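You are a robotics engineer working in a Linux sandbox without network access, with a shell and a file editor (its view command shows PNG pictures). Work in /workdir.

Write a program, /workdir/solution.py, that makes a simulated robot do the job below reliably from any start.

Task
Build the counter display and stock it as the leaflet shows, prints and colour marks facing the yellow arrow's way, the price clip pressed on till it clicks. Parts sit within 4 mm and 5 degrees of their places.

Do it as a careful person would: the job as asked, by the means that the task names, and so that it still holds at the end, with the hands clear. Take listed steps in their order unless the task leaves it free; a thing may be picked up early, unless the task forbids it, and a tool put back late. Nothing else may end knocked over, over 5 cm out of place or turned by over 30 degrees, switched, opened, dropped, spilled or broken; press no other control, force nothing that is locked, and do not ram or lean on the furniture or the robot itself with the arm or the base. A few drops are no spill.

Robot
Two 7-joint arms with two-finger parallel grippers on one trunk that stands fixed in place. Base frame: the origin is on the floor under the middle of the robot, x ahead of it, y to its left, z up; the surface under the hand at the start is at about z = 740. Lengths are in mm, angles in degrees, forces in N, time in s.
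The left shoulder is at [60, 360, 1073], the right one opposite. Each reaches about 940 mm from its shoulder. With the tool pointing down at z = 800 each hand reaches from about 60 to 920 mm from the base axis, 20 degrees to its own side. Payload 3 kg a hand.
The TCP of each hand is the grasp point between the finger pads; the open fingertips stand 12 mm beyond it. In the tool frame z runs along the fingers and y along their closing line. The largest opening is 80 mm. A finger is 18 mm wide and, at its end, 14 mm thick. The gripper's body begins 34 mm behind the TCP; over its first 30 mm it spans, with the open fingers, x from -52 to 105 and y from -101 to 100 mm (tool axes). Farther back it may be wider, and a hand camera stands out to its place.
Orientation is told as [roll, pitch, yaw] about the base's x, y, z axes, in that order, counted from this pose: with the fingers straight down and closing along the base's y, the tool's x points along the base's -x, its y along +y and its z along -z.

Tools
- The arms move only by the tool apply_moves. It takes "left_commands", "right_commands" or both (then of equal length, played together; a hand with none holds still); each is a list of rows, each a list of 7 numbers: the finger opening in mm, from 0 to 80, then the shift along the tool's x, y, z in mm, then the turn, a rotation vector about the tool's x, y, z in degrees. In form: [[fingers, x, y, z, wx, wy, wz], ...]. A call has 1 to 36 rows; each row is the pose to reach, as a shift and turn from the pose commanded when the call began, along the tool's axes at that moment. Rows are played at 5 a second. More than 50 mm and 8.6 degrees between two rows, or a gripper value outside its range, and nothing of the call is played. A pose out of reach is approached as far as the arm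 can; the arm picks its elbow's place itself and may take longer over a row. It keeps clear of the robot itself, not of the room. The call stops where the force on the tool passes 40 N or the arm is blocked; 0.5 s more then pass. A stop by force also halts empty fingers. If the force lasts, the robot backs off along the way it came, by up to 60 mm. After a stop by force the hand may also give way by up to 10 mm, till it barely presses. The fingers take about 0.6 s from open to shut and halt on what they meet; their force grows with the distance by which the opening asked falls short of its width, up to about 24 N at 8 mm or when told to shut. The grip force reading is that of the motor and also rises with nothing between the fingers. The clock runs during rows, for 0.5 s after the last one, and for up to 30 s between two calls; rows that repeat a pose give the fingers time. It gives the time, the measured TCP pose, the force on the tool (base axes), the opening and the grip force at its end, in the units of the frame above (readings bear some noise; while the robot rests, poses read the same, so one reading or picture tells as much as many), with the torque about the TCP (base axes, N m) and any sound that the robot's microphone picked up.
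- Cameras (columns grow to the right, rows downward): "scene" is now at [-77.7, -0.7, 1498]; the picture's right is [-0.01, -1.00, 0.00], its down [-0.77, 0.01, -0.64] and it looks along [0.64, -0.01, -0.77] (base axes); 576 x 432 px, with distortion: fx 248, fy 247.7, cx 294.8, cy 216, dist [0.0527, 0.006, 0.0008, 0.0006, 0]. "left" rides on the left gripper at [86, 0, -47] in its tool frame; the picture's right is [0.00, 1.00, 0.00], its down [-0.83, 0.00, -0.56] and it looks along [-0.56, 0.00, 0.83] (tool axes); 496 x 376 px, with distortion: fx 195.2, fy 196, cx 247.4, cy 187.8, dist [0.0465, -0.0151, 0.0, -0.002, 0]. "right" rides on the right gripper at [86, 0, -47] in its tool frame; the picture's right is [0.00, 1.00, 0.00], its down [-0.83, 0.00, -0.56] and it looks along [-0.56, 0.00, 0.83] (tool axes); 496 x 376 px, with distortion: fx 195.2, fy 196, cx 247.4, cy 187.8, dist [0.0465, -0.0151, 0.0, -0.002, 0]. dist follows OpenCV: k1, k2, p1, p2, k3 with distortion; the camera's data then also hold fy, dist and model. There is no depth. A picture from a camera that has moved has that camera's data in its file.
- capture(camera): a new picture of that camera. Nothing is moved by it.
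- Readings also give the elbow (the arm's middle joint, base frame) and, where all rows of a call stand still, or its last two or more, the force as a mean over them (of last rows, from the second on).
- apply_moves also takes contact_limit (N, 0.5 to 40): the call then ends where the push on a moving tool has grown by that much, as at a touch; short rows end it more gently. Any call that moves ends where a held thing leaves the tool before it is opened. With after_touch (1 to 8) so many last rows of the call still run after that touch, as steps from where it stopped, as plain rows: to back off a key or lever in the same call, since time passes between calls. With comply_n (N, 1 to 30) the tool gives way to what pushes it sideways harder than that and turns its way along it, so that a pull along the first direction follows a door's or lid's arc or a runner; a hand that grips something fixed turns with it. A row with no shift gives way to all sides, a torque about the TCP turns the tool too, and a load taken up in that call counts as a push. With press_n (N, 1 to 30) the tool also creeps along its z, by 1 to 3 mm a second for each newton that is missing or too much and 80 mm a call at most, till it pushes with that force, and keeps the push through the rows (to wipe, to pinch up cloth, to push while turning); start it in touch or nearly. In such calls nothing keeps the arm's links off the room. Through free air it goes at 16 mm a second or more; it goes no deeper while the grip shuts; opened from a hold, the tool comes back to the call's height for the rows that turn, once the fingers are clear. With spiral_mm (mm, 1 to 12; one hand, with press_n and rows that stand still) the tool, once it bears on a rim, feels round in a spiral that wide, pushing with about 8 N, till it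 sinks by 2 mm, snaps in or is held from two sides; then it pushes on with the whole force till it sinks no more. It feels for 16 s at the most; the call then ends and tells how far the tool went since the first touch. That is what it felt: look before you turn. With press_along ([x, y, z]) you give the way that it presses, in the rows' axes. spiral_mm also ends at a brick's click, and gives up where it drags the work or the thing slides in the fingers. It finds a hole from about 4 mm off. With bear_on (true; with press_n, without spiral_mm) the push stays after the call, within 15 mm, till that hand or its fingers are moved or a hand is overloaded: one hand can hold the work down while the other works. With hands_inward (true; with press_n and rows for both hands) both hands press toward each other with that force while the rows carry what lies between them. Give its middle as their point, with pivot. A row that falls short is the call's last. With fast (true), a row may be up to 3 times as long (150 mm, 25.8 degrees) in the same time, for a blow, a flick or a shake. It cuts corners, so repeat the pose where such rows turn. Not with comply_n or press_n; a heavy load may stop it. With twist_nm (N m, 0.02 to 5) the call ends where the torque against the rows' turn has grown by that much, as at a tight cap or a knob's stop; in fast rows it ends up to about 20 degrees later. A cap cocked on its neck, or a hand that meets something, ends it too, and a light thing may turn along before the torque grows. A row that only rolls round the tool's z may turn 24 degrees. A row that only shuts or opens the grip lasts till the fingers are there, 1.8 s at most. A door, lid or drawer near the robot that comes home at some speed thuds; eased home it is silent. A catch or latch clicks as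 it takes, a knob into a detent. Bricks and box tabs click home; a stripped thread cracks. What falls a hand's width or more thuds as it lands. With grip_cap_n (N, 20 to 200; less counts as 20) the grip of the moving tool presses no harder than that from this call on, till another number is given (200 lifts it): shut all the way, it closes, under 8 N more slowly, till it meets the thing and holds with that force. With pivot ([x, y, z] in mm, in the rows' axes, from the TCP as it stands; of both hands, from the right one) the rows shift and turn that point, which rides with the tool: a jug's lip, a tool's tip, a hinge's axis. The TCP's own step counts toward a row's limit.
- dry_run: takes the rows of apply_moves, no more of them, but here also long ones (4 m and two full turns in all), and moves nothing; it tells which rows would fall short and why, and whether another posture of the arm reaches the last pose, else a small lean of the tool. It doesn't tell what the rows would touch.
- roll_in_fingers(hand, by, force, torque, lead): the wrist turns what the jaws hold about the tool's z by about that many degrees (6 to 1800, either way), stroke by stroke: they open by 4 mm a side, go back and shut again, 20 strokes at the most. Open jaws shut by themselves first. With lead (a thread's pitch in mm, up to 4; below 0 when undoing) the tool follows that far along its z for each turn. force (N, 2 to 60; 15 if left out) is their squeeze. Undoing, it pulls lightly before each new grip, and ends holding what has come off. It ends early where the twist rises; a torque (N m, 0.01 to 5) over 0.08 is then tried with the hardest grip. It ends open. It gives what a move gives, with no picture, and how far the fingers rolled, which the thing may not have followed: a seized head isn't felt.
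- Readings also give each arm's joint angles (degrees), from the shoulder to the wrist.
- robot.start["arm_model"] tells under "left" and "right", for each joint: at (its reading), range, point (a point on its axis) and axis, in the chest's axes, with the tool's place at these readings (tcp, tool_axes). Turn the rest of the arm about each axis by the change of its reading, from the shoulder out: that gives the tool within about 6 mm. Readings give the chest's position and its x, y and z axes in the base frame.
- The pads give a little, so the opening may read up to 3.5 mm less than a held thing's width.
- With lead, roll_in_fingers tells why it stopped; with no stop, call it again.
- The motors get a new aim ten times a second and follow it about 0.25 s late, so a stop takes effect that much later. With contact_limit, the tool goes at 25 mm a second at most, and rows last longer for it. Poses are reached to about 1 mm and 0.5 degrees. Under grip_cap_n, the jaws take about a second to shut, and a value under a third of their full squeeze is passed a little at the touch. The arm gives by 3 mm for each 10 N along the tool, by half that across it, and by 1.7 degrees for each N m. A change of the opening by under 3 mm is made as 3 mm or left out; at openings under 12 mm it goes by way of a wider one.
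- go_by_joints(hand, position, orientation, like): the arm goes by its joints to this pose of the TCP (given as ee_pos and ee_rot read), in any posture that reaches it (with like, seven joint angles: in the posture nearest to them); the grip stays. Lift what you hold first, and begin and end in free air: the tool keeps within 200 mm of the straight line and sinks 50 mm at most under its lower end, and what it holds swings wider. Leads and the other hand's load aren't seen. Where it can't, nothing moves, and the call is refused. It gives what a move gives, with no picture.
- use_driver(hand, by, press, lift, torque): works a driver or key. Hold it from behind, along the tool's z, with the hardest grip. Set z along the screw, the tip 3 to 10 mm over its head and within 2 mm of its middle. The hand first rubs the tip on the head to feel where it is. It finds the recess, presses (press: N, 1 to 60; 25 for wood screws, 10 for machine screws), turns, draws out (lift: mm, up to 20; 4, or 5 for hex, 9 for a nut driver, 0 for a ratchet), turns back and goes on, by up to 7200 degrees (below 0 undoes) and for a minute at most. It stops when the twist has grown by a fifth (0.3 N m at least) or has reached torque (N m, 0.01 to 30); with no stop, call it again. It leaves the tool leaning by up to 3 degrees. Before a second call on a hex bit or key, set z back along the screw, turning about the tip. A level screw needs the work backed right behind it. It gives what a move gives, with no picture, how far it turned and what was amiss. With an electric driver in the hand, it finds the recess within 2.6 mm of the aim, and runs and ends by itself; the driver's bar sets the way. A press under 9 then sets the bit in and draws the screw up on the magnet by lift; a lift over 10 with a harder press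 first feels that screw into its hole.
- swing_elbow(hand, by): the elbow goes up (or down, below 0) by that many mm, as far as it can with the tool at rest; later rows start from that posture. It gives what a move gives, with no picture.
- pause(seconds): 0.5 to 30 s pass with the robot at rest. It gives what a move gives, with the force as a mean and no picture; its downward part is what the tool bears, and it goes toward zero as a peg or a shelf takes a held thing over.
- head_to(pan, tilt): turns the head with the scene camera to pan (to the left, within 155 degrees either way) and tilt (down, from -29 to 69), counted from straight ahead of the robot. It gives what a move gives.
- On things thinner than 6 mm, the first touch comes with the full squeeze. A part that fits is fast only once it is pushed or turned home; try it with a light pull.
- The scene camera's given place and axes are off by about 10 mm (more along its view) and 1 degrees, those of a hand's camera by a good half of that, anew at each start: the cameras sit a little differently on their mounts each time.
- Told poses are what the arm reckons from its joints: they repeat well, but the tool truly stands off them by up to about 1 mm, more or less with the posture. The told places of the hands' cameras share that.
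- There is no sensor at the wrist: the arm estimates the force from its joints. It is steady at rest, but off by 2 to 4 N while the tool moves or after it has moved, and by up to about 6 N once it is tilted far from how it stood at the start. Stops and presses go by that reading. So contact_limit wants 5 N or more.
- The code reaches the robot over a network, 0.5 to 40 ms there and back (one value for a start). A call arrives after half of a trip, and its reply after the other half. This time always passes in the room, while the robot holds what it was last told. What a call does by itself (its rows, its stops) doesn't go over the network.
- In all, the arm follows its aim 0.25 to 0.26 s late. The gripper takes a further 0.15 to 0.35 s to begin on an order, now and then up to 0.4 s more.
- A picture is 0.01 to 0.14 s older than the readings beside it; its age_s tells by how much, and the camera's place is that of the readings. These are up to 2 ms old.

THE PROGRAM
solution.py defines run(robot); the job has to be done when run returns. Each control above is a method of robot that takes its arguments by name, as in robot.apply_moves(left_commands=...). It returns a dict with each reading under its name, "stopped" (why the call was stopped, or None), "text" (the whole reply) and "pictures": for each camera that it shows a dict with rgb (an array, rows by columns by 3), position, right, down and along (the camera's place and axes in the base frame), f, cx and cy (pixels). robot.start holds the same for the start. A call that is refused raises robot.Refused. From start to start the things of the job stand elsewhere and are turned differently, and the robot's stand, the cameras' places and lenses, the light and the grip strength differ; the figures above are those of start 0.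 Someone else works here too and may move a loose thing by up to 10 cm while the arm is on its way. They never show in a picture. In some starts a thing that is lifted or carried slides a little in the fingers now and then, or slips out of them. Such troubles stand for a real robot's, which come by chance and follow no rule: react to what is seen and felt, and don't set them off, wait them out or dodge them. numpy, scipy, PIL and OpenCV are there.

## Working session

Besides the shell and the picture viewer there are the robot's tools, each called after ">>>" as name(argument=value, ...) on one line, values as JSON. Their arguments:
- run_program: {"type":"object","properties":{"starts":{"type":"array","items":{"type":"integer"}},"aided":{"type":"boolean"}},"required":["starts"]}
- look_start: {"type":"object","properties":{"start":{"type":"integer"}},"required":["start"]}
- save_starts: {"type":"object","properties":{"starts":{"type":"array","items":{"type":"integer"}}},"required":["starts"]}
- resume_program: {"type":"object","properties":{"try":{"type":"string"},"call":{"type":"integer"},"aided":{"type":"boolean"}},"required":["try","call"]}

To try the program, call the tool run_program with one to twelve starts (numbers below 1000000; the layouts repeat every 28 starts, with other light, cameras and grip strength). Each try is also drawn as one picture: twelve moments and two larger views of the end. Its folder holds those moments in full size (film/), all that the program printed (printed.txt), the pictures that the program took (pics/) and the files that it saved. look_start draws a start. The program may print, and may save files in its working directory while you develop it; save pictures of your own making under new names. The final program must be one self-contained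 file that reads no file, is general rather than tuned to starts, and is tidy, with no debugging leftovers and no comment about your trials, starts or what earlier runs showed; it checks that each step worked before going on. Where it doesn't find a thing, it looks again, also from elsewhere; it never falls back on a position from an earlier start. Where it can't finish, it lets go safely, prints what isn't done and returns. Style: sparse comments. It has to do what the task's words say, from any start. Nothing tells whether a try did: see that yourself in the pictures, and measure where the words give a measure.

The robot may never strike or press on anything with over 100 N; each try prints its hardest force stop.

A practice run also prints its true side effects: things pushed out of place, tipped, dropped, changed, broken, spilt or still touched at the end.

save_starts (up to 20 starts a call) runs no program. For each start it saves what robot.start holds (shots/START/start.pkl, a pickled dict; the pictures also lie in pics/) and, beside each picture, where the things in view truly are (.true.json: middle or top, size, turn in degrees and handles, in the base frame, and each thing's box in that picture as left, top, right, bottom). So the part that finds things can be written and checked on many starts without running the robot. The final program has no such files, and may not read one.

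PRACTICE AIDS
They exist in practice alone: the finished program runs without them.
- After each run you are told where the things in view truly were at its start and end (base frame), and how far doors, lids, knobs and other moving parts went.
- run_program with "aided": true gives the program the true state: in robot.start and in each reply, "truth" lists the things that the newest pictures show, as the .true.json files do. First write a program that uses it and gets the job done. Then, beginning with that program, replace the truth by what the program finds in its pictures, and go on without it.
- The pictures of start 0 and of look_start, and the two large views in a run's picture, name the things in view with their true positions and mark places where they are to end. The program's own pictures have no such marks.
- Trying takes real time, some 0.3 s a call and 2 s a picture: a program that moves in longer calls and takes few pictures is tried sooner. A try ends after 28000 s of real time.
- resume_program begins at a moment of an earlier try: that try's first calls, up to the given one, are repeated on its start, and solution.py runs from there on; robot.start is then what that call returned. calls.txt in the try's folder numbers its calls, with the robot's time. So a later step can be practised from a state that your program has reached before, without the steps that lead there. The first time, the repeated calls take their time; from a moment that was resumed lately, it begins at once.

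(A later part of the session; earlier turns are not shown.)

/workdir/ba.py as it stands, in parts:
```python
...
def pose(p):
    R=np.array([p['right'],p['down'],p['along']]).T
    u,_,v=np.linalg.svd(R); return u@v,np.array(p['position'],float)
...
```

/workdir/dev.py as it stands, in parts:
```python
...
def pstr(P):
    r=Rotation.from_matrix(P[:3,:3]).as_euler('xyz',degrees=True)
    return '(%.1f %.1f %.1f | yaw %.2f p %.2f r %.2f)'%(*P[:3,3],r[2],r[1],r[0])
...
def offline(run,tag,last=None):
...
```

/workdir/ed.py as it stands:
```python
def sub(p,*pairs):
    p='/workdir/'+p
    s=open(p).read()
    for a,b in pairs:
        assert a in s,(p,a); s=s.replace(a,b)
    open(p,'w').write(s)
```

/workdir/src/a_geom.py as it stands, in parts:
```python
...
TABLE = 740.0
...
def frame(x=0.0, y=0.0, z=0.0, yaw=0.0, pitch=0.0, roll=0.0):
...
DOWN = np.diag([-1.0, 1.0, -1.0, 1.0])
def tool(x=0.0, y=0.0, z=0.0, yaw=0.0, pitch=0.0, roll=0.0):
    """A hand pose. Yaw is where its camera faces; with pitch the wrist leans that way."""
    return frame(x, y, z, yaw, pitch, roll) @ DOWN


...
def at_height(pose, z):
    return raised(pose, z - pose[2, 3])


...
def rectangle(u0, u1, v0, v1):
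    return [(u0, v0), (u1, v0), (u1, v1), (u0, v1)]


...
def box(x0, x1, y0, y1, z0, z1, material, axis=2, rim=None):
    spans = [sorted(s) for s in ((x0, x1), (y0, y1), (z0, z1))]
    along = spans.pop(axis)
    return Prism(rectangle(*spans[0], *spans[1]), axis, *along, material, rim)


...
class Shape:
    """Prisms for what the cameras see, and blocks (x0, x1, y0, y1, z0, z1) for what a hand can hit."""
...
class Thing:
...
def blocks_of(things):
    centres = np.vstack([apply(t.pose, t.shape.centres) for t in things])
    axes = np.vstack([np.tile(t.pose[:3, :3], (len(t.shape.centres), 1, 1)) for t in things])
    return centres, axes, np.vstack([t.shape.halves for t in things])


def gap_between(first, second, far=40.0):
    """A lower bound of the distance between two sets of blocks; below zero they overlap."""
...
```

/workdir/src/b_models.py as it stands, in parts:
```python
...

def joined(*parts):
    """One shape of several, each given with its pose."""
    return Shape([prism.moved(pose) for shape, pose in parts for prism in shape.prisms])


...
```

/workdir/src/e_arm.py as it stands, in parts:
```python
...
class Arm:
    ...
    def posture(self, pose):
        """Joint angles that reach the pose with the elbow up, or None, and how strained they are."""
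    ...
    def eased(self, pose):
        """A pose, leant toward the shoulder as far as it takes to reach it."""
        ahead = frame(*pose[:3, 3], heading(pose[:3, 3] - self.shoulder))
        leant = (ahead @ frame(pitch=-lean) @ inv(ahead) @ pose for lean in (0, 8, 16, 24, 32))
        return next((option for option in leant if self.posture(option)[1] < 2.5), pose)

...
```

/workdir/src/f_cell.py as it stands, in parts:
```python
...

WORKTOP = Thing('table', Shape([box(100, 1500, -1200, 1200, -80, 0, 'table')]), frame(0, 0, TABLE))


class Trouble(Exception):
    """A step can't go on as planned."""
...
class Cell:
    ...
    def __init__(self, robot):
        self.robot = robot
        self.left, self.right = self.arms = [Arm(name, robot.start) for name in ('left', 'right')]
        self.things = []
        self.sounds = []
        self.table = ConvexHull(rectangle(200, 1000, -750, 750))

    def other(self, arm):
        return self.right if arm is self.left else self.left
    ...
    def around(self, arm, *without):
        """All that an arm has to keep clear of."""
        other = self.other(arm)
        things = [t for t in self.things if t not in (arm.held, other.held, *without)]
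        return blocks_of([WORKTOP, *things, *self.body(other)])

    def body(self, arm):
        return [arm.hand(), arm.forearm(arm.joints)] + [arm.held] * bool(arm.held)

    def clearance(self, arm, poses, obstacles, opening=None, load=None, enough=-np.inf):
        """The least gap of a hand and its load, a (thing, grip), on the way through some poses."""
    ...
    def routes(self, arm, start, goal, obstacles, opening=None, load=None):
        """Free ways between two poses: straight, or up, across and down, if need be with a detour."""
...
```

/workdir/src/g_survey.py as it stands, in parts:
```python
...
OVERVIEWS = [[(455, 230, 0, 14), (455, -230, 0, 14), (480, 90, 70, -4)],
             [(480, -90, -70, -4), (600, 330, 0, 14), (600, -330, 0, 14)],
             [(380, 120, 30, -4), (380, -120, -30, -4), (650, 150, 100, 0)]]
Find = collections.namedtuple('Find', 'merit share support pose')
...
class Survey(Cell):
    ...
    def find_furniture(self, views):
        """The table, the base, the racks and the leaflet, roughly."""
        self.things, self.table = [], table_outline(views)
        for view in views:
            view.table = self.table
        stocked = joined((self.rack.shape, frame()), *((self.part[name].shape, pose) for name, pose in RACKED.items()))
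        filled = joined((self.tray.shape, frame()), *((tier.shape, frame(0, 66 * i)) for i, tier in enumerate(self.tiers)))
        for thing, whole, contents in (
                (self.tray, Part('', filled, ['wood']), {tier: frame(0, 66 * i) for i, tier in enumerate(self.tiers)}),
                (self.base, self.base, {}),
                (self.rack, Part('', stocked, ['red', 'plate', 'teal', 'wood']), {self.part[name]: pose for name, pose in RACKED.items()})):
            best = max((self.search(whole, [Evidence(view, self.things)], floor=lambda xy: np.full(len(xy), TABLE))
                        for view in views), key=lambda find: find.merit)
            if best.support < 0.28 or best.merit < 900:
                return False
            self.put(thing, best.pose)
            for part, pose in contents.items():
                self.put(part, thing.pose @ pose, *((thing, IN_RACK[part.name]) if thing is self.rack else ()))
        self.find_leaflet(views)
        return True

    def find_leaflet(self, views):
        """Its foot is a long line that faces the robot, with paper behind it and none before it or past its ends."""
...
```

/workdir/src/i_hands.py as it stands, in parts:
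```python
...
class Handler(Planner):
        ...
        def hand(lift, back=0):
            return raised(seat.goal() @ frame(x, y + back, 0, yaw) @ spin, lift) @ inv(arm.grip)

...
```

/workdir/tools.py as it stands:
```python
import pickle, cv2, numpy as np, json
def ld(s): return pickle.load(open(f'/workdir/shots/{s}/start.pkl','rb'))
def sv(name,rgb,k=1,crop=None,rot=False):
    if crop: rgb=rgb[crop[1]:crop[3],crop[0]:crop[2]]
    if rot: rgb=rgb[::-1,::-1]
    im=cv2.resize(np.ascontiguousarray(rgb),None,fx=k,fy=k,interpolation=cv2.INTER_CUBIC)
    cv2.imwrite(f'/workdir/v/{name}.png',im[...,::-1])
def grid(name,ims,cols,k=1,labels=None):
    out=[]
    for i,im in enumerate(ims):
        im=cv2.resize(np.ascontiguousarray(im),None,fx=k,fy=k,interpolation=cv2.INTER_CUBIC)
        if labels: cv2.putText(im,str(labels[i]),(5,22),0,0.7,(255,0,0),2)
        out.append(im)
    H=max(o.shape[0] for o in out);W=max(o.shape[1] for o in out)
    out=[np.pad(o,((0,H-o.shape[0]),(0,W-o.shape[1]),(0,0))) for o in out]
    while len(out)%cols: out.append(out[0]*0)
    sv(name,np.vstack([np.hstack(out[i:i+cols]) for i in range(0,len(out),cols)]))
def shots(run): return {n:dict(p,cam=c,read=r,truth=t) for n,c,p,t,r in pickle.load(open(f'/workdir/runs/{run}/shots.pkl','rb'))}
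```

```bash
cd /workdir && cat src/j_job.py src/z_run.py src/e_arm.py
```

```text
# ---------------------------------------------------------------- the job

MOST_GOES = 9


class Job(Handler):
    rack_eased = False

    def spanning(self, y, entry, rest):
        """The pose of a part that joins the wings: it meets them at one height and comes to rest at another."""
        left, right = sorted((apply(wing.pose, [0, y, entry]) for wing in self.wings),
                             key=lambda point: point @ self.base.pose[:3, 0])
        return frame(*(left + right)[:2] / 2, TABLE + FLOOR + rest, heading(right - left))

    def steps(self):
        """The parts in the leaflet's order, each with its seat."""
        base, wings, card = self.base, self.wings, (1, 0.7, 1, 1.5, 0.4, 0.3)
        yield self.clip, Seat(lambda: base.pose @ frame(0, -108.6, 39), 21, [base], (2, 0.4, 1, 1, 1, 0.3), 15.5)
        for wing, side in zip(wings, (-1, 1)):
            yield wing, Seat(lambda s=side: base.pose @ frame(s * SIDE, 11.9, FLOOR), 32, [base],
                             (0.6, 0.8, 0.7, 0.3, 1.5, 0.3))
        yield self.brace, Seat(lambda: self.spanning(82.5, 89, 40), 49, [base, *wings], card)
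        for kind, (y, z) in STEPS.items():
            yield self.part[f'{kind} tier'], Seat(lambda y=y, z=z: self.spanning(y, z + 26, z), 26, [base, *wings],
                                                  (1.5, 1, 0.7, 0.7, 0.3, 0.4))
        for kind, (colour, x) in itertools.product(('cream', 'serum', 'lip balm'), POCKETS.items()):
            tier = self.part[f'{kind} tier']
            yield self.part[f'{colour} {kind}'], Seat(lambda t=tier, x=x: t.pose @ frame(x, 0, 6), 20, [base, *self.tiers],
                                                      (0.8, 0.8, 1.5, 2, 2, 2))
        yield self.header, Seat(lambda: self.spanning(63.5, 200, 147), 53, [base, *wings, *self.tiers], card)
        yield self.part['topper'], Seat(lambda: self.header.pose @ frame(75, 0, 99), 26, [base, self.header],
                                        (1.5, 0.7, 1.5, 2, 2, 1.5), 21.5)

    def ways(self, thing, goal):
        """Ways to take a thing to its goal, each with one plan for every hand that holds it."""
        if thing is self.clip and thing.pose[2, 2] < 0.7:
            return self.relays(thing, goal)
        return [(plan,) for plan in self.plans(thing, goal) if plan.cost < 15]

    def slide(self, thing, plans):
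        """Moves the rack, or a card along its slot, by gripping or by pushing it."""
        obstacles = self.obstacles(thing)
        plans = [plan for plan in sorted(plans, key=lambda plan: plan.cost) if self.clearance(
            plan.arm, [plan.pick @ plan.grasp.pose, plan.place @ plan.grasp.pose], obstacles, plan.grasp.opening) > 2]
        plan = self.choose(thing, plans, 0)
        if not plan:
            return False
        arm, host = plan.arm, thing.host
        by = (plan.place - plan.pick)[:3, 3] @ self.rack.pose[:3, :3] * [1, 1, 0]
        self.make_room(arm, [plan.place @ plan.grasp.pose])
        self.grip(thing, arm, plan.grasp, plan.pick)
        by, start = self.rack.pose[:3, :3] @ by, arm.aim
        things = {t: t.pose for t in self.with_contents(thing)}
        slack = 0 if arm.held else PUSH_GAP * by / np.linalg.norm(by)
        lift = 2 if host and arm.held else 0
        end = shifted(start, by + slack)
        self.move(arm, raised(start, lift), raised(end, lift), end, step=5, rest=0, bearing=True, contact_limit=18)
        gone = (arm.pose - start)[:3, 3] * [1, 1, 0] - slack
        self.move(arm, shifted(arm.aim, -0.5 * slack), bearing=True)
        self.let_go(arm, plan.grasp.opening)
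        thing.host = host
        for t, pose in things.items():
            t.pose = shifted(pose, gone)
        return True

    def cost_of(self, thing, goal):
        return min((way[0].cost for way in self.ways(thing, goal)), default=np.inf)

    def slide_header(self, thing, goal):
        """The header stands in the hand's way in the rack; it can slide along its slot."""
        header, start = self.header, self.header.pose
        if header not in self.things or header.host is not self.rack or thing is header:
            return False
        now, before, plans = apply(inv(self.rack.pose), start[:3, 3])[0], self.cost_of(thing, goal), []
        for x in (-100, 100, -88, -80, 80, -74):
            header.pose = end = self.rack.pose @ frame(x)
            clear = header.corners[:, 0].min() > self.left.shoulder[0] + 100
            after = self.cost_of(thing, goal) if clear and abs(x - now) > 15 else np.inf
            header.pose = start
            if after < before - 1:
                plans += [plan._replace(cost=plan.cost + after)
                          for plan in self.plans(header, end, grasps_of('header') + pushing_grasps(np.sign(x - now)))]
        return self.slide(header, plans)

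    def ease_rack(self, thing, goal):
        """The display stands in the hand's way at the rack; the rack can give a little."""
        rack, start, plans = self.rack, thing.pose, []
        if thing.host is not rack or self.rack_eased:
            return False
        before = self.cost_of(thing, goal)
        for far, way in itertools.product((25, 38), (90, 60, 120, 30, 150)):
            by = far * (rack.pose @ frame(yaw=way))[:3, 0]
            thing.pose = shifted(start, by)
            after = self.cost_of(thing, goal)
            thing.pose = start
            if after < before - 1:
                plans += [plan._replace(cost=plan.cost + after + far / 10)
                          for plan in self.plans(rack, shifted(rack.pose, by))]
        self.rack_eased = self.slide(rack, plans)
        return self.rack_eased

    def draw_out(self, thing, goal):
        """Draws the lying clip with the fingertips to where there is room to grip it."""
        plan = thing is self.clip and thing.pose[2, 2] < 0.7 and self.choose(thing, self.drags(thing, goal), 0)
        if not plan:
            return False
        arm = plan.arm
        self.make_room(arm, [plan.place @ plan.grasp.pose])
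        pose = self.approach(thing, arm, plan.grasp, plan.pick)
        if abs(self.lower(arm, raised(pose, -7), [(0, 12)], 5) - 7) < 3:
            pressed = raised(arm.pose, -1.3)
            self.move(arm, pressed, bearing=True)
            self.move(arm, shifted(pressed, (plan.place - plan.pick)[:3, 3]), step=4, bearing=True, contact_limit=25)
            thing.pose = shifted(thing.pose, (arm.pose - pressed)[:3, 3] * [1, 1, 0])
        self.move(arm, raised(arm.aim, 50), step=12)
        thing.sure = False
        return True

    def move_aside(self, thing, goal):
        """Sets a thing down where it can be gripped as its goal needs."""
        if thing in self.tiers:
            stops = [self.tray.pose @ frame(0, y, 0, yaw) for y in (66, 90, 120) for yaw in (0, 180)]
        elif thing.name.endswith(tuple(SIZES)):
            stops = (spot @ frame(yaw=yaw) for spot in self.free_spots(thing) for yaw in range(0, 360, 45))
        else:
            return False
        plan = self.choose(thing, self.by_way_of(thing, goal, stops))
        if not plan:
            return False
        self.grip(thing, plan.arm, plan.grasp, plan.pick)
        self.lift(plan.arm)
        self.set_down(plan.arm, plan.grasp.opening, plan.place)
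        return True

    def fetch(self, thing, seat):
        """Gets a thing into the hand that can put it in. Gives that hand's grasp and the thing's spin, or None."""
        if thing not in self.things:
            self.look_for(thing)
        elif not thing.host and not thing.sure:
            self.examine(thing)
        goal = seat.goal()
        ways = self.ways(thing, goal)
        first = self.choose(thing, [way[0] for way in ways], seat.depth + HOVER)
        if not first:
            remedies = self.move_aside, self.draw_out, self.slide_header, self.ease_rack
            if not any(remedy(thing, goal) for remedy in remedies):
                raise Trouble(f'there is no way to take the {thing.name}')
            return None
        last = next(way[-1] for way in ways if way[0] is first)
        self.grip(thing, first.arm, first.grasp, first.pick)
        self.lift(first.arm)
        if last is not first:
            self.hand_over(first.arm, first.grasp.opening, last.arm, last.grasp, first.place)
        return last.arm, last.grasp, inv(goal) @ last.place

    def in_place(self, thing, seat, views):
        """Whether these views show a thing in its seat."""
        things = [thing, *(host for host in seat.hosts if host in self.things)]
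        support, count = fit(views, things, self.freedoms(things), self.things, (6, 3))[thing]
        log('  placed',thing.name,'%.2f/%d'%(support,count))
        return (support > 0.2 or count < 15) and self.sits(thing, seat, 1.2)

    def install(self, thing, seat):
        hold = None
        for _ in range(MOST_GOES):
            try:
                hold = hold or self.fetch(thing, seat)
                if hold:
                    arm, grasp, spin = hold
                    self.insert(arm, grasp, seat, spin)
                    hold = None
                    if self.in_place(thing, seat, [self.picture(arm)]) or thing is self.clip:
                        return
            except Moved as moved:
                log('  MOVED',moved)
                print(f'{moved}; looking for it again')
                hold = hold if hold and hold[0].held else None
                self.look_for(moved.thing)
        raise Trouble(f'the {thing.name} does not get to its place')

    def inspect(self):
        """Looks at the display from the front. Gives the parts that are not in their places."""
        points = grid_of(self.base.pose, (-120, 0, 120), (-110, 70), (40, 250))
        views = []
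        for arm in self.arms:
            self.park(self.other(arm))
            views.append(self.look(arm, points, 290, azimuth=heading(self.base.pose[:, 1]) - 35 * arm.side, dip=42))
        parts = self.with_contents(self.base)
        supports = fit(views, parts, self.freedoms(parts), self.things, (5, 3))
        log('  inspect',' '.join('%s %.2f/%d'%(t.name[:8],*r) for t,r in supports.items()))
        return [thing for thing, seat in self.steps()
                if (supports[thing][0] < 0.15 and supports[thing][1] > 30) or not self.sits(thing, seat, 1.2)]

    def stand_down(self):
        """Puts down whatever is held and takes both hands away."""
        for arm in self.arms:
            if arm.held:
                try:
                    self.set_down(arm, min(80, arm.width + 14), self.home)
                except (Trouble, Moved) as trouble:
                    print(trouble)
            if arm.held:
                self.lower(arm, at_height(arm.aim, TABLE + 10), [], 6)
                self.let_go(arm, min(80, arm.width + 14))
        for arm in self.arms:
            self.park(arm)


def run(robot):
    job = Job(robot)
    left = [thing for thing, _ in job.steps()]
    try:
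        job.survey()
        for thing, seat in job.steps():
            job.install(thing, seat)
            left.remove(thing)
        left = job.inspect()
    except (Trouble, Moved, robot.Refused) as trouble:
        print(f'Stopped: {trouble}.')
    job.stand_down()
    print(f'Not in place: {", ".join(thing.name for thing in left)}.' if left else 'The display is built and stocked.')


# ---------------------------------------------------------------- the arms

CAMERA = np.array([86.0, 0.0, -47.0])
CAMERA_DIP = 56.0


class Arm:
    """One arm: its kinematics, its latest readings and what it holds."""

    def __init__(self, name, start):
        self.name, self.side = name, 1 if name == 'left' else -1
        model = start['arm_model'][name]
        chest, rest = np.eye(4), np.eye(4)
        chest[:3, :3], chest[:3, 3] = np.array(start['chest axes']).T, start['chest position']
        rest[:3, :3], rest[:3, 3] = np.array(model['tool_axes']).T, model['tcp']
        self.rest, self.zero = chest @ rest, np.array(model['at'])
        self.points, self.axes = apply(chest, model['point']), np.array(model['axis']) @ chest[:3, :3].T
        self.axes /= np.linalg.norm(self.axes, axis=1)[:, None]
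        self.cross = np.cross(np.eye(3), self.axes[:, None])
        self.low, self.high = np.array(model['range']).T
        self.shoulder = self.points[0]
        self.mount = np.eye(4)
        self.held = self.grip = self.width = None
        self.asked = min(80.0, start[f'{name}_grip_width'])
        self.read(start)
        self.aim, self.moves = self.pose, 0
        self.camera = inv(self.pose) @ camera_pose(start['pictures'][name])

    def read(self, reply):
        self.settle(tool(*reply[f'{self.name}_ee_pos'], *reply[f'{self.name}_ee_rot'][::-1]))
        self.joints = np.array(reply[f'{self.name}_joint angles'], float)
        self.opening = reply[f'{self.name}_grip_width']
        self.force = np.array(reply[f'{self.name}_wrist_force'], float)

    def settle(self, pose):
        self.pose = pose
        if self.held:
            self.held.pose = pose @ self.grip

    def release(self):
        thing, self.held = self.held, None
        thing.shape = thing.usual
        return thing

    def hand(self, pose=None, opening=None):
        opening = self.opening if opening is None else opening
        return Thing(self.name, hand_shape(round(opening)), self.pose if pose is None else pose)

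    def links(self, joints):
        """The tool's pose and each joint's point and axis."""
        angle = np.radians(joints - self.zero)[:, None, None]
        turns = np.tile(np.eye(4), (7, 1, 1))
        turns[:, :3, :3] += np.sin(angle) * self.cross + (1 - np.cos(angle)) * self.cross @ self.cross
        turns[:, :3, 3] = self.points - (turns[:, :3, :3] @ self.points[..., None])[..., 0]
        for i in range(1, 7):
            turns[i] = turns[i - 1] @ turns[i]
        spin = turns[:, :3, :3]
        return (turns[6] @ self.rest, (spin @ self.points[..., None])[..., 0] + turns[:, :3, 3],
                (spin @ self.axes[..., None])[..., 0])

    def forearm(self, joints):
        _, points, _ = self.links(joints)
        span = points[4] - points[3]
        length = np.linalg.norm(span)
        return Thing('forearm', forearm_shape(round(length)),
                     frame(*points[3], heading(span), -np.degrees(np.arcsin(span[2] / length))))

    def angles(self, pose):
        """Yaw, pitch and roll of a hand pose, with the yaw wound as the last joint can take it."""
        turn = pose @ DOWN
        yaw, pitch, roll = heading(turn[:, 0]), heading([np.hypot(*turn[:2, 0]), -turn[2, 0]]), heading(turn[2, 2:0:-1])
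        middle = heading(apply(pose, [0, 0, -150]) - self.shoulder) - 45 * self.side
        return np.array([middle + wrap(yaw - middle), pitch, roll])

    def posture(self, pose):
        """Joint angles that reach the pose with the elbow up, or None, and how strained they are."""
        ahead = heading(apply(pose, [0, 0, -150]) - self.shoulder)
        joints = np.array([-self.side * ahead, 15, 0, 110, 0, 60, self.side * (self.angles(pose)[0] - ahead)], float)
        for _ in range(40):
            now, points, axes = self.links(joints)
            error = np.r_[(pose[:3, 3] - now[:3, 3]) / 300,
                          cv2.Rodrigues(pose[:3, :3] @ now[:3, :3].T)[0].ravel()]
            near = np.exp((self.low - joints) / 9), np.exp((joints - self.high) / 9)
            if np.abs(error).max() < 0.002:
                return joints, float((near[0] + near[1]).sum() * 4 + (joints[2] / 70) ** 2 + (joints[4] / 110) ** 2)
            jacobian = np.r_[np.cross(axes, now[:3, 3] - points).T / 300, axes.T]
            ease = 1 / (1 + 12 * (near[0] + near[1]))
            inverse = (jacobian * ease).T @ np.linalg.inv((jacobian * ease) @ jacobian.T + 1e-3 * np.eye(6))
            wish = 0.25 * (near[0] - near[1]) - 0.2 * np.radians(joints) * [0, 0, 1, 0, 0, 0, 0]
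            step = np.degrees(inverse @ (error - jacobian @ wish) + wish)
            joints = np.clip(joints + step * min(1, 25 / np.abs(step).max()), self.low + 3, self.high - 3)
        return None, np.inf

    def eased(self, pose):
        """A pose, leant toward the shoulder as far as it takes to reach it."""
        ahead = frame(*pose[:3, 3], heading(pose[:3, 3] - self.shoulder))
        leant = (ahead @ frame(pitch=-lean) @ inv(ahead) @ pose for lean in (0, 8, 16, 24, 32))
        return next((option for option in leant if self.posture(option)[1] < 2.5), pose)

    def steps(self, poses, length, turn):
        """The way through some poses, cut into steps no longer than these."""
        out = []
        for start, end in zip(poses, poses[1:]):
            first, last = self.angles(start), self.angles(end)
            count = int(np.ceil(max(np.linalg.norm(end[:3, 3] - start[:3, 3]) / length,
                                    np.abs(last - first).sum() / turn, 1e-3)))
            out += [tool(*(start[:3, 3] + s * (end[:3, 3] - start[:3, 3])), *(first + s * (last - first)))
                    for s in np.arange(1, count + 1) / count]
        return out


def watching(target, distance, azimuth, dip):
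    """The hand pose whose camera looks at the target."""
    pose = tool(0, 0, 0, azimuth, dip - CAMERA_DIP)
    return shifted(pose, target - distance * frame(0, 0, 0, azimuth, dip)[:3, 0] - apply(pose, CAMERA))
```

```bash
cd /workdir && cat ed.py dev.py devrun.py devstate.py x3.py why.py kk.sh lg.sh | head -230
```

```text
def sub(p,*pairs):
    p='/workdir/'+p
    s=open(p).read()
    for a,b in pairs:
        assert a in s,(p,a); s=s.replace(a,b)
    open(p,'w').write(s)
import warnings; warnings.filterwarnings('ignore','Gimbal')
import glob, pickle, time, json
from tools import sv, grid, shots, ld
for f in sorted(glob.glob('/workdir/src/[a-y]_*.py')): exec(compile(open(f).read(),f,'exec'))
np.set_printoptions(precision=2,suppress=True,linewidth=170)
T0=ConvexHull(rectangle(200,1000,-750,750))
def tpose(r,h): return frame(*r[h+'_ee_pos'],*r[h+'_ee_rot'][::-1])@DOWN
def mkview(p,mount=None,read=None,cam=None,table=None):
    r=read or p['read']; cam=cam or p['cam']
    hands=[Thing(h,hand_shape(round(r[h+'_grip_width'])),tpose(r,h)) for h in('left','right')]
    return View(p,cam,np.eye(4) if mount is None else mount,hands,table or T0)
def overlay(v,things,others=(),k=2,crop=None,flip=True):
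    e=Edges(v,things,[o for o in others if o not in things],3,2.0)
    im=cv2.resize(np.clip(v.image,0,255).astype('u1'),None,fx=k,fy=k,interpolation=cv2.INTER_CUBIC)
    m=(e.strength*np.exp(-.5*(e.place/.8)**2)).max(1,initial=0)
    for p,q in zip(e.pixels,m): cv2.circle(im,tuple(int(round(c)) for c in (p+.5)*k-.5),0 if k<3 else 1,(0,255,0) if q>.3 else (255,0,0),-1)
    if crop is not None: im=im[int(crop[1]*k):int(crop[3]*k),int(crop[0]*k):int(crop[2]*k)]
    return im[::-1,::-1] if flip and v.camera!='scene' else im
def render(v,things):
    px=np.mgrid[0:v.size[1],0:v.size[0]].reshape(2,-1).T[:,::-1].astype(float)
    d,o,m,f=cast(v.pose[:3,3],v.rays(px),things+v.hands)
    return shade(m,f).reshape(v.size[1],v.size[0],3).astype('u1'),m.reshape(v.size[::-1]),f[:,2].reshape(v.size[::-1])
def pstr(P):
    r=Rotation.from_matrix(P[:3,:3]).as_euler('xyz',degrees=True)
    return '(%.1f %.1f %.1f | yaw %.2f p %.2f r %.2f)'%(*P[:3,3],r[2],r[1],r[0])
def fitdims(builder,kw,things,views,others,iters=3,prior=1.5):
    """fit builder's keyword dims given poses"""
    kw=dict(kw); names=list(kw)
    for it in range(iters):
        sh=[builder(i,**kw) for i in range(len(things))]
        for t,s in zip(things,sh): t.shape=s
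        sets=[Edges(v,things,[o for o in others if o not in things],4,2.5) for v in views]
        J=[]
        alt=[[builder(i,**dict(kw,**{n:kw[n]+ (.002 if abs(kw[n])<1 and kw[n]!=0 else .05)})) for i in range(len(things))] for n in names]
        for e in sets:
            j=np.zeros((len(e.owner),len(names)))
            for i,t in enumerate(things):
                r=e.owner==i
                for k in range(len(names)):
                    en=alt[k][i].ends[e.edge[r]]; P=en[:,0]+e.share[r,None]*(en[:,1]-en[:,0])
                    j[r,k]=((e.view.project(apply(t.pose,P))-e.pixels[r])*e.normal[r]).sum(1)/.05*prior
            J.append(j)
        st,m,inf=settle(np.vstack(J),np.vstack([e.strength for e in sets]),np.vstack([e.place for e in sets]),np.zeros(len(names)),np.zeros(len(names)),3)
        for n,s in zip(names,st): kw[n]+=s*prior*(.04 if abs(kw[n])<1 and kw[n]!=0 else 1)
    for i,t in enumerate(things): t.shape=builder(i,**kw)
    print(things[0].name,', '.join('%s=%.2f(%.2f)'%(n,kw[n],s) for n,s in zip(names,np.sqrt(np.diag(np.linalg.inv(inf)))*prior)),'match %.2f'%m.mean())
    return kw
def defaults(f):
    import inspect
    return {k:p.default for k,p in inspect.signature(f).parameters.items() if p.default is not inspect._empty}
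LOG=[]
def log(*a): LOG.append(' '.join(map(str,a)))
class Fake:
    class Refused(Exception): pass
    def __init__(s,st): s.start=st
    def dry_run(s,**k): return {'text':''}
def truth(s): return json.load(open(f'/workdir/shots/{s%28}/pics/000_scene.true.json'))['things']
def off(P,mid,T,name):
    c=[t for t in T if t['name']==name]; m=apply(P,mid)
    if not c: return None
    t=min(c,key=lambda t:np.linalg.norm(m-t['centre'])); return np.r_[m-t['centre'],wrap(heading(P[:,0])-t['yaw'])]
def pics(run): return [pickle.load(open(f,'rb')) for f in sorted(glob.glob(f'/workdir/runs/{run}/p[0-9]*.pkl'))]
def pic(run,i): return pickle.load(open(f'/workdir/runs/{run}/p{i:03d}.pkl','rb'))
def show(run,idx,cols=4,k=.7,name='a'): grid(name,[pic(run,i)['rgb'][::-1,::-1] for i in idx],cols,k,labels=list(idx))

def offline(run,tag,last=None):
    run=glob.glob(f'/workdir/runs/{run}*')[0]
    st=pickle.load(open(f'{run}/state_{tag}.pkl','rb')); s0=ld(0)
    start={**s0,**st.get('last',{}),**(last or {})}
    J=Job(Fake(start))
    for n,p,h,pl,*su in st['things']: J.put(J.part[n],p,h and J.part[h],pl)
    L=J.part['leaflet']
    if L.pose[2,2]>.99: L.pose=L.pose@frame(0,0,5,roll=-30.7)
    for a,s in zip(J.arms,st['arms']): a.mount,a.camera,a.asked,a.aim,a.moves=s
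    for a,(n,g,w) in zip(J.arms,st.get('held',[])): a.held,a.grip,a.width=n and J.part[n],g,w
    J.overviews=[]; J.table=st.get('table',J.table)
    for a,(im,p) in zip(J.arms,st['over']):
        v=View(s0['pictures'][a.name],a.name,np.eye(4),[],J.table); v.image,v.pose=im,p; J.overviews.append(v)
    return J
def sight_state(run,n):
    """J, arm, hosts, views, truth for a dumped sight"""
    run=glob.glob(f'/workdir/runs/{run}*')[0]; d=pickle.load(open(f'{run}/sight_{n:03d}.pkl','rb')); J=offline(run.split('/')[-1],0); J.things=[]
    for nm,p,h,pl in d['things']: J.put(J.part[nm],p,h and J.part[h],pl)
    arm=getattr(J,d['arm']); views=[]
    for a,p,j in zip(J.arms,d['poses'],d['joints']): a.pose,a.joints=p,j
    arm.held,arm.grip=J.part[d['held']],d['grip']
    if abs(d['shape']-1).max()>1e-6: arm.held.shape=joined((arm.held.usual,np.diag([*d['shape'],1])))
    for i in range(n-d['nv'],n):
        p=pickle.load(open(f'{run}/p{i:03d}.pkl','rb'))
        for a in J.arms: a.opening=p['read'][a.name+'_grip_width']
        a=getattr(J,p['cam']); o=J.other(a); views.append(View(p,a.name,a.mount,[a.hand(),o.hand(),o.forearm(o.joints)],J.table))
    return J,arm,[J.part[h] for h in d['hosts']],views,p['truth'],d
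def zoom(v,things,others,at,w=60,k=4):
    c=v.project(at); x0,y0=int(np.clip(c[0]-w,0,v.size[0]-2*w)),int(np.clip(c[1]-w,0,v.size[1]-2*w))
    return overlay(v,things,others,k,(x0,y0,x0+2*w,y0+2*w))


# ---- dev wrapper
import pickle as _pk, time as _tm
np.set_printoptions(precision=1,suppress=True,linewidth=200)
_LOG=open('log.txt','a')
def log(*a): print(*a,file=_LOG,flush=True)
def pstr(P):
    r=Rotation.from_matrix(P[:3,:3]).as_euler('xyz',degrees=True)
    return '(%.1f %.1f %.1f | %.1f %.1f %.1f)'%(*P[:3,3],r[2],r[1],r[0])
class Spy:
    def __init__(s,r): s.r=r; s.start=r.start; s.Refused=r.Refused; s.n=0; s.last=r.start; s.np=0
    def fill(s):
        s.start=dict(s.start,pictures={h:s.r.capture(camera=h)['pictures'][h] for h in('left','right')}); return s
    def __getattr__(s,name):
        f=getattr(s.r,name)
        def g(**kw):
            t=_tm.time(); o=f(**kw); s.n+=1
            if name=='capture':
                p=dict(o['pictures'][kw['camera']]); p['rgb']=np.array(p['rgb']); p['cam']=kw['camera']; p['truth']=o.get('truth')
                p['read']={k:v for k,v in s.last.items() if k not in('pictures','text','truth')}
                _pk.dump(p,open('p%03d.pkl'%s.np,'wb')); log('#%d capture %s -> p%03d'%(s.n,kw['camera'],s.np)); s.np+=1
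            elif name=='dry_run': log('#%d dry'%s.n,o['text'][:150].replace('\n',' '))
            else:
                s.last=o; h=kw.get('hand') or ('left' if 'left_commands' in kw else 'right')
                snd=[l for l in o['text'].split('\n') if l.startswith('heard')]
                log('#%d %s %s t%.0f n%d'%(s.n,name[:5],h[0],o['time'],len(kw.get(h+'_commands',[]))),o[h+'_ee_pos'],o[h+'_ee_rot'][::-1],'w',o[h+'_grip_width'],'F',o[h+'_wrist_force'],{k:v for k,v in kw.items() if 'commands' not in k and k not in('position','orientation','like')} or '',(o['stopped'] or '')[:STOPLEN],*snd)
            return o
        return g
STOPLEN=60
import os,traceback
def save_state(J,tag):
    st=dict(table=J.table,n=J.robot.n,np=J.robot.np,things=[(t.name,t.pose,t.host and t.host.name,t.play,t.sure) for t in J.things],arms=[(a.mount,a.camera,a.asked,a.aim,a.moves) for a in J.arms],
            last={k:v for k,v in J.robot.last.items() if k not in('pictures','truth')},model=J.robot.start['arm_model'],held=[(a.held and a.held.name,a.grip,getattr(a,'width',0)) for a in J.arms],
            over=[(v.image,v.pose) for v in getattr(J,'overviews',[])])
    _pk.dump(st,open('state_%s.pkl'%tag,'wb'))
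def load_state(J,path):
    st=_pk.load(open(path,'rb'))
    for n,p,h,pl,*su in st['things']: J.put(J.part[n],p,h and J.part[h],pl); J.part[n].sure=(su or [True])[0]
    L=J.part['leaflet']
    if L.pose[2,2]>.99: L.pose=L.pose@frame(0,0,5,roll=-30.7)
    for a,s in zip(J.arms,st['arms']): a.mount,a.camera,a.asked,a.aim,a.moves=s
    J.robot.n=st['n']; J.overviews=[]; J.table=st.get('table',J.table)
    for a,(im,p) in zip(J.arms,st['over']):
        v=View(J.robot.start['pictures'][a.name],a.name,np.eye(4),[],J.table); v.image,v.pose=im,p; J.overviews.append(v)

_sight=Job.sight
def _sight2(J,arm,hosts,views):
    d=dict(np=J.robot.np,nv=len(views),cams=[v.camera for v in views],arm=arm.name,held=arm.held.name,hosts=[h.name for h in hosts],grip=arm.grip,poses=[a.pose for a in J.arms],joints=[a.joints for a in J.arms],
        things=[(t.name,t.pose,t.host and t.host.name,t.play) for t in J.things],shape=(arm.held.shape.high-arm.held.shape.low)/(arm.held.usual.high-arm.held.usual.low))
    r=_sight(J,arm,hosts,views); d['after']={t.name:t.pose for t in J.things}
    _pk.dump(d,open('sight_%03d.pkl'%d['np'],'wb')); return r
Job.sight=_sight2
def run(robot):
    J=Job(Spy(robot).fill() if RESUME else Spy(robot))
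    try:
        if RESUME: load_state(J,'/workdir/runs/%s/state_%d.pkl'%RESUME); J.robot.n+=2
        else: J.survey()
        for i,(thing,seat) in enumerate(J.steps()):
            if RESUME and i<RESUME[1]: continue
            if i>STOP: break
            save_state(J,i); log('== step',i,thing.name,'call',J.robot.n)
            J.install(thing,seat)
        else:
            save_state(J,50); log('== step 50 inspect call',J.robot.n)
            log('NOTE inspect',[t.name for t in J.inspect()])
            J.stand_down(); log('DONE')
    except Exception as e: log('FAIL',repr(e),' < '.join('%s:%d'%(f.name,f.lineno) for f in traceback.extract_tb(e.__traceback__)[::-1])); save_state(J,99)
from dev import *
import sys
def why(J,t,goal,pose=None):
    pairs=J.pairs(t); pose=t.pose if pose is None else pose; ob=J.obstacles(t)
    print(t.name,pstr(pose),'->',pstr(goal))
    for nm,P in(('pick',pose),('place',goal)):
        C=collections.defaultdict(list)
        for n,(a,g) in pairs.items():
            H=P@g.pose; k=(a.name[0],int(round(heading((g.pose@DOWN)[:,0]))))
            gap=J.clearance(a,[H,raised(H,55)],ob,g.opening)
            if H[2,2]>-.55: continue
            if gap<1.2:
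                hb=blocks_of([a.hand(H,g.opening)]); C[k].append('x'+min((gap_between(hb,blocks_of([o])),o.name) for o in J.things+[WORKTOP] if o is not t)[1][:6]); continue
            s=max(a.posture(H)[1],a.posture(raised(H,55))[1]); C[k].append('ik' if s==np.inf else 'strain' if s>4 else 'OK')
        for k,v in C.items(): print(' ',nm,k,dict(collections.Counter(v)))
if __name__=='__main__':
    J=offline(sys.argv[1],sys.argv[2]); t,seat=list(J.steps())[int(sys.argv[3])]; why(J,t,seat.goal()); P=J.plans(t,seat.goal()); print([(p.arm.name[0],round(p.cost,1)) for p in P][:12])
#!/bin/bash
cd /workdir; export OMP_NUM_THREADS=1; printf '%s\n' "$@" | xargs -P2 -n1 python kin.py 2>&1 | sed 's/there is no way to take the/NOWAY/g' | cut -c1-400
#!/bin/bash
f=$(ls -d runs/$1*)/log.txt
grep -v -E "^#[0-9]+ (dry every|capture)" $f | awk '/dry.*short/{n++; next} {if(n){print "  (" n " short dry runs)"; n=0}} !/^#/ || /stopped|heard|short|swing|go_by/' | sed -E "s/\{'contact_limit': ([0-9]+)\} stopped in (row [0-9]+).*/cl\1 STOP \2/; s/array//g; s/  +/ /g" | cut -c1-${2:-190}
```

```bash
cd /workdir && python - <<'E'
from ed import sub
sub('src/f_cell.py',("WORKTOP = Thing('table', Shape([box(100, 1500, -1200, 1200, -80, 0, 'table')]), frame(0, 0, TABLE))\n\n\n",""),
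("        self.table = ConvexHull(rectangle(200, 1000, -750, 750))\n","        self.table = ConvexHull(rectangle(200, 1000, -750, 750))\n        self.bench = Thing('bench', bench_shape(), frame(190, 0, TABLE))\n"),
("[WORKTOP]","[self.bench]"),("WORKTOP","self.bench"))
sub('src/b_models.py',("def joined(",'''def bench_shape():
    """The table top with the shelves and the wall behind it, from the middle of its near edge."""
    return Shape([box(-90, 1300, -1200, 1200, -80, 0, 'table'), box(515, 1300, -1200, 1200, 615, 1200, 'white'),
                  box(770, 1300, -1200, 1200, 0, 615, 'white')])


def joined('''))
sub('src/g_survey.py',("(600, 330, 0, 14), (600, -330, 0, 14)","(540, 330, 0, 5), (540, -330, 0, 5)"),("(650, 150, 100, 0)","(540, 150, 100, 0)"),
("        self.find_leaflet(views)\n","        self.bench.pose = frame(np.clip(self.table.min_bound[0], *self.tray.pose[0, 3] - [256, 160]), 0, TABLE)\n        self.find_leaflet(views)\n"))
sub('why.py',("WORKTOP","J.bench"))
sub('devstate.py',("st=dict(table=J.table,","st=dict(bench=J.bench.pose,table=J.table,"),("J.overviews=[];","J.overviews=[]; J.bench.pose=st.get('bench',frame(np.clip(st['table'].min_bound[0],*J.tray.pose[0,3]-[256,160]),0,TABLE));"))
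sub('dev.py',("J.table=st.get('table',J.table)\n","J.table=st.get('table',J.table); J.bench.pose=st.get('bench',frame(np.clip(J.table.min_bound[0],*J.tray.pose[0,3]-[256,160]),0,TABLE))\n"))
E
grep -n WORKTOP *.py src/*.py | grep -v solution; cat > t30.py <<'E'
from dev import *
for r in sorted(glob.glob('runs/0[23]*')):
    try: st=pickle.load(open(r+'/state_0.pkl','rb'))
    except Exception: continue
    if 'table' not in st: continue
    T={n:p for n,p,*_ in st['things']}
    print(r[5:],'hull %.0f tray %.0f -> edge %.0f'%(st['table'].min_bound[0],T['tray'][0,3],np.clip(st['table'].min_bound[0],*T['tray'][0,3]-[256,160])),'base',T['base'][:2,3].round(),'rack',T['rack'][:2,3].round(), 'leaflet',T['leaflet'][:2,3].round())
E
python t30.py | awk '!s[substr($1,5)]++'; python why.py 030_start38 99 1; cat kin.py
```

```text
t10.py:16:ob=blocks_of([WORKTOP,*J.things,*J.body(L),*keep_off])
026_start10 hull 197 tray 402 -> edge 197 base [400. 140.] rack [366. 449.] leaflet [ 637. -243.]
026_start14 hull 217 tray 445 -> edge 217 base [386.  79.] rack [450. 396.] leaflet [ 655. -342.]
026_start2 hull 225 tray 436 -> edge 225 base [452. 149.] rack [452. 439.] leaflet [ 693. -252.]
026_start23 hull 190 tray 395 -> edge 190 base [434. 102.] rack [371. 394.] leaflet [ 648. -201.]
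026_start6 hull 383 tray 585 -> edge 383 base [552.  61.] rack [592. 333.] leaflet [ 838. -309.]
026_start7 hull 73 tray 385 -> edge 129 base [351.  92.] rack [392. 407.] leaflet [ 590. -261.]
028_start3 hull 231 tray 444 -> edge 231 base [431.  20.] rack [423. 322.] leaflet [ 648. -315.]
028_start9 hull 194 tray 395 -> edge 194 base [423.  37.] rack [369. 345.] leaflet [ 637. -324.]
029_start11 hull 218 tray 444 -> edge 218 base [405. -47.] rack [401. 237.] leaflet [ 668. -409.]
029_start12 hull 279 tray 495 -> edge 279 base [527.  39.] rack [486. 340.] leaflet [ 702. -314.]
029_start13 hull 333 tray 531 -> edge 333 base [531.   8.] rack [535. 322.] leaflet [ 766. -386.]
029_start15 hull -263 tray 418 -> edge 162 base [411.  61.] rack [416. 355.] leaflet [ 631. -339.]
029_start16 hull 224 tray 483 -> edge 227 base [501.  39.] rack [498. 327.] leaflet [ 721. -355.]
029_start8 hull 331 tray 537 -> edge 331 base [526.  24.] rack [529. 319.] leaflet [ 747. -394.]
030_start28 hull -329 tray 495 -> edge 239 base [482.  32.] rack [475. 325.] leaflet [ 712. -365.]
030_start29 hull 216 tray 436 -> edge 216 base [450. -10.] rack [455. 287.] leaflet [ 685. -384.]
030_start32 hull 338 tray 545 -> edge 338 base [543.  72.] rack [500. 370.] leaflet [ 833. -311.]
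030_start33 hull 427 tray 646 -> edge 427 base [672. -12.] rack [654. 295.] leaflet [ 866. -330.]
030_start34 hull 378 tray 585 -> edge 378 base [552.  61.] rack [592. 333.] leaflet [ 833. -317.]
030_start37 hull 193 tray 394 -> edge 193 base [422.  36.] rack [368. 345.] leaflet [ 656. -352.]
030_start38 hull -334 tray 402 -> edge 146 base [400. 140.] rack [365. 449.] leaflet [ 646. -238.]
near wing (359.3 484.1 749.0 | yaw -80.02 p 0.33 r 0.00) -> (413.9 251.9 744.0 | yaw -90.30 p 0.00 r 0.00)
  pick ('l', 90) {'OK': 12, 'ik': 2}
  pick ('l', -90) {'OK': 12, 'ik': 2}
  pick ('r', 90) {'ik': 14}
  pick ('r', -90) {'ik': 14}
  place ('l', 90) {'OK': 12, 'ik': 2}
  place ('l', -90) {'OK': 12, 'ik': 2}
  place ('r', 90) {'OK': 10, 'ik': 4}
  place ('r', -90) {'OK': 10, 'ik': 4}
[('l', np.float64(1.0)), ('l', np.float64(1.4)), ('l', np.float64(1.4)), ('l', np.float64(1.5)), ('l', np.float64(1.8)), ('l', np.float64(1.9)), ('l', np.float64(2.0)), ('l', np.float64(2.3)), ('l', np.float64(2.4)), ('l', np.float64(2.4)), ('l', np.float64(2.5)), ('l', np.float64(2.8))]
# kinematic dry simulation of the whole job from a saved state
from dev import *
import sys,traceback
class KRobot:
    class Refused(Exception): pass
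    def way(s,kw):
        h='left' if 'left_commands' in kw else 'right'; a=getattr(s.J,h)
        return a,[a.aim@twist(r[1:]) for r in kw[h+'_commands']],kw[h+'_commands'][-1][0]
    def dry_run(s,**kw):
        a,P,_=s.way(kw); ob=blocks_of(s.J.body(s.J.other(a)))
        for p in a.steps([a.aim,*P],80,40):
            j,st=a.posture(p)
            if j is None or np.hypot(*(p[:2,3]-s.J.other(a).shoulder[:2]))<215 or gap_between(blocks_of([a.forearm(j)]),ob)<-10: log('#dry short'); return {'text':'fall short'}
        return {'text':''}
    def apply_moves(s,**kw):
        a,P,o=s.way(kw); s.n+=1; j=a.posture(P[-1])[0]
        if j is None: log('  NOTE unreachable',a.name,pstr(P[-1]@DOWN))
        else: a.joints=j
        a.settle(P[-1]); a.opening=o if o else (a.width if a.held else s.J.expect); return {'stopped':None}
    def swing_elbow(s,**k): return {'stopped':None}
    def go_by_joints(s,**k): return {'stopped':None}
class KJob(Job):
    expect=0
    def note(s,r): return r['stopped']
    def picture(s,a): return None
    def recheck(s,*a): pass
    def sight(s,*a): return 0
    def examine(s,t): t.sure=True
    def in_place(s,*a): return True
    def twisted(s,a): return False
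    def press_home(s,a): return True
    def close_on(s,t,a,g): s.expect=g.width-.5; r=Job.close_on(s,t,a,g); s.expect=0; return r
    def lower(s,a,pose,slow,limit):
        d={5:7 if slow[0][1]==12 else 3.5,6:4,8:2 if len(slow)==2 else 0}[limit]; s.move(a,raised(pose,d)); return d
    def inspect(s): pass
    def look_for(s,t): raise Trouble('notseen')
def _fit(views,things,*a,**k): return {t:(1,100) for t in things}
class _V:
    told=np.eye(4)
def kin(run,tag=0,start=None,edit=None):
    import dev; dev.fit=_fit
    J=offline(run,tag); J.__class__=KJob; KJob.picture=lambda s,a:_V(); R=KRobot(); R.J=J; R.n=0; J.robot=R; LOG.clear(); t0=time.time(); out=[]
    for a in J.arms: a.settle(a.aim); a.joints=a.posture(a.aim)[0] if a.posture(a.aim)[0] is not None else a.joints
    if edit: edit(J)
    for i,(t,seat) in enumerate(J.steps()):
        if i<(tag if start is None else start): continue
        k=len(LOG); err=''
        try: J.install(t,seat)
        except Exception as e:
            err='!!%s:%s(%s)'%(t.name,e,'<'.join(f.name for f in traceback.extract_tb(e.__traceback__)[:0:-1]))
            for a in J.arms:
                if a.held: a.release()
            J.put(t,seat.goal(),J.base,seat.play)
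        L=LOG[k:]; pl=[l.split(' (')[0].split()[1:] for l in L if l.startswith('  plan')]
        out.append('+'.join(('H' if p[0]=='header' and t.name!='header' else '')+p[-2][0]+'%.0f'%float(p[-1]) for p in pl)+('?w' if any('no watcher' in l for l in L) else '')+('?u' if any('unreach' in l for l in L) else '')+err)
    print(run,' '.join(out),'%.0fs'%(time.time()-t0),flush=True); return J
if __name__=='__main__':
    for r in sys.argv[1:]: kin(r)
```

```bash
cd /workdir && python - <<'E'
from ed import sub
sub('src/g_survey.py',("frame(np.clip(self.table.min_bound[0], *self.tray.pose[0, 3] - [256, 160]), 0, TABLE)","frame(self.tray.pose[0, 3] - 228, 0, TABLE)"))
sub('devstate.py',("st.get('bench',frame(np.clip(st['table'].min_bound[0],*J.tray.pose[0,3]-[256,160]),0,TABLE))","frame(J.tray.pose[0,3]-228,0,TABLE)"))
sub('dev.py',("st.get('bench',frame(np.clip(J.table.min_bound[0],*J.tray.pose[0,3]-[256,160]),0,TABLE))","frame(J.tray.pose[0,3]-228,0,TABLE)"))
E
grep -n -A40 "== step 1 " runs/030_start38/log.txt | cut -c1-220 | head -40; grep -n -B14 "== step 1 " runs/030_start38/log.txt | cut -c1-200
```

```text
221:== step 1 near wing call 135
222-FAIL Trouble('there is no way to take the near wing') fetch:2222 < install:2242 < run:2345
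207-#125 apply r t232 n7 [293.0, 140.9, 776.9] [90.1, 30.0, 0.1] w 10.3 F [1.8, -1.2, 1.0] {'contact_limit': 8} stopped in row 7 (right hand): the force on the tool changed
208-#126 pause r t234 n0 [293.1, 140.8, 776.9] [90.1, 30.0, 0.1] w 10.3 F [1.8, -1.1, 0.8] {'seconds': 0.5} 
209-  lowered clip left 2.4
210-#127 apply r t234 n2 [293.1, 141.0, 776.7] [90.0, 30.1, 0.0] w 10.3 F [1.2, -2.2, 5.2]  
211-#128 apply r t235 n2 [293.3, 141.2, 776.6] [90.0, 30.1, 0.0] w 10.3 F [0.4, -3.8, 10.5]  
212-#129 apply r t236 n2 [293.7, 141.6, 776.5] [90.0, 30.1, 0.0] w 10.3 F [-0.6, -5.4, 15.6]  
213-#130 apply r t237 n2 [293.3, 141.8, 775.5] [89.9, 30.1, -0.1] w 10.3 F [1.3, -5.5, 17.3]   heard: snap
214-#131 apply r t238 n2 [293.3, 141.9, 775.6] [89.9, 30.1, 0.0] w 10.3 F [2.2, -0.9, 0.8]  
215-#132 apply r t239 n2 [293.3, 141.9, 775.7] [89.9, 30.1, 0.0] w 26.5 F [2.5, -0.8, 0.1]  
216-#133 apply r t241 n2 [293.2, 141.9, 797.9] [89.9, 30.0, 0.0] w 26.5 F [1.5, -0.7, -0.1] {'contact_limit': 12} 
217-#134 apply r t242 n3 [293.2, 142.2, 825.2] [89.9, 30.1, 0.0] w 26.5 F [1.8, -1.1, 0.0]  
218-#135 capture right -> p025
219-  placed clip 0.79/103
220-  sits clip [0.  0.  0.1 0.  0.2 0. ]
221:== step 1 near wing call 135
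```

```bash
cd /workdir && cat > t31.py <<'E'
from dev import *
J=offline('030_start38',99)
for a in J.arms: print(a.name,pstr(a.aim@DOWN),a.joints,a.posture(a.aim))
a=J.right; goal=tool(430,570*a.side,1140); ob=J.around(a)
print([J.clearance(a,[e],ob) for e in (a.aim,goal)])
for h in np.arange(830,1290,36):
    up=a.eased(at_height(a.aim,h)); hb=blocks_of([a.hand(up)])
    print(h,pstr(up@DOWN),'%.1f'%J.clearance(a,[a.aim,up],ob),min((round(gap_between(hb,blocks_of([o]))),o.name) for o in J.things+J.body(J.left)),a.posture(up)[1])
print(len(list(itertools.islice(J.routes(a,a.aim,goal,ob),4))))
a=J.left; goal=tool(430,570*a.side,1140); ob=J.around(a)
print(len(list(itertools.islice(J.routes(a,a.aim,goal,ob),4))))
E
python t31.py
```

```text
left (452.6 97.2 908.7 | yaw 165.02 p -36.00 r 0.00) [  21.5   20.6    9.2  114.9    6.3   79.6 -166.9] (array([  29.06,   20.38,    1.24,  114.7 ,    8.66,   80.03, -168.83]), 0.058872989867527516)
right (293.2 142.0 825.6 | yaw 89.90 p 30.05 r 0.00) [125.8  78.  -75.6  97.7  54.2  90.9 -55.6] (array([ 69.78,  36.52,  -1.52, 101.61, -10.3 ,  70.42, -15.62]), 0.014665030054479705)
[np.float64(31.58151533304852), 40.0]
830 (293.2 142.0 830.0 | yaw 89.90 p 30.05 r 0.00) 31.6 (36, 'clip') 0.014448823041908997
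866 (293.2 142.0 866.0 | yaw 89.90 p 30.05 r 0.00) 10.7 (11, 'forearm') 0.012915478019323353
902 (293.2 142.0 902.0 | yaw 89.90 p 30.05 r 0.00) -19.4 (-19, 'forearm') 0.011943636658392182
938 (293.2 142.0 938.0 | yaw 89.90 p 30.05 r 0.00) -49.6 (-50, 'forearm') 0.011222835555217522
974 (293.2 142.0 974.0 | yaw 89.90 p 30.05 r 0.00) -79.8 (-80, 'forearm') 0.010660152576753585
1010 (293.2 142.0 1010.0 | yaw 89.90 p 30.05 r 0.00) -109.9 (-110, 'forearm') 0.01032332461214092
1046 (293.2 142.0 1046.0 | yaw 89.90 p 30.05 r 0.00) -137.3 (-137, 'forearm') 0.010386713355038803
1082 (293.2 142.0 1082.0 | yaw 89.90 p 30.05 r 0.00) -160.1 (-160, 'forearm') 0.010658367505418726
1118 (293.2 142.0 1118.0 | yaw 89.90 p 30.05 r 0.00) -164.9 (-156, 'forearm') 0.011443585046773107
1154 (293.2 142.0 1154.0 | yaw 89.90 p 30.05 r 0.00) -164.9 (-155, 'forearm') 0.01311983416379859
1190 (293.2 142.0 1190.0 | yaw 89.90 p 30.05 r 0.00) -164.9 (-133, 'forearm') 0.0167757712229669
1226 (293.2 142.0 1226.0 | yaw 89.90 p 30.05 r 0.00) -164.9 (-111, 'forearm') 0.02533135867556123
1262 (293.2 142.0 1262.0 | yaw 89.90 p 30.05 r 0.00) -164.9 (-86, 'forearm') 0.05486020735775753
0
0
```

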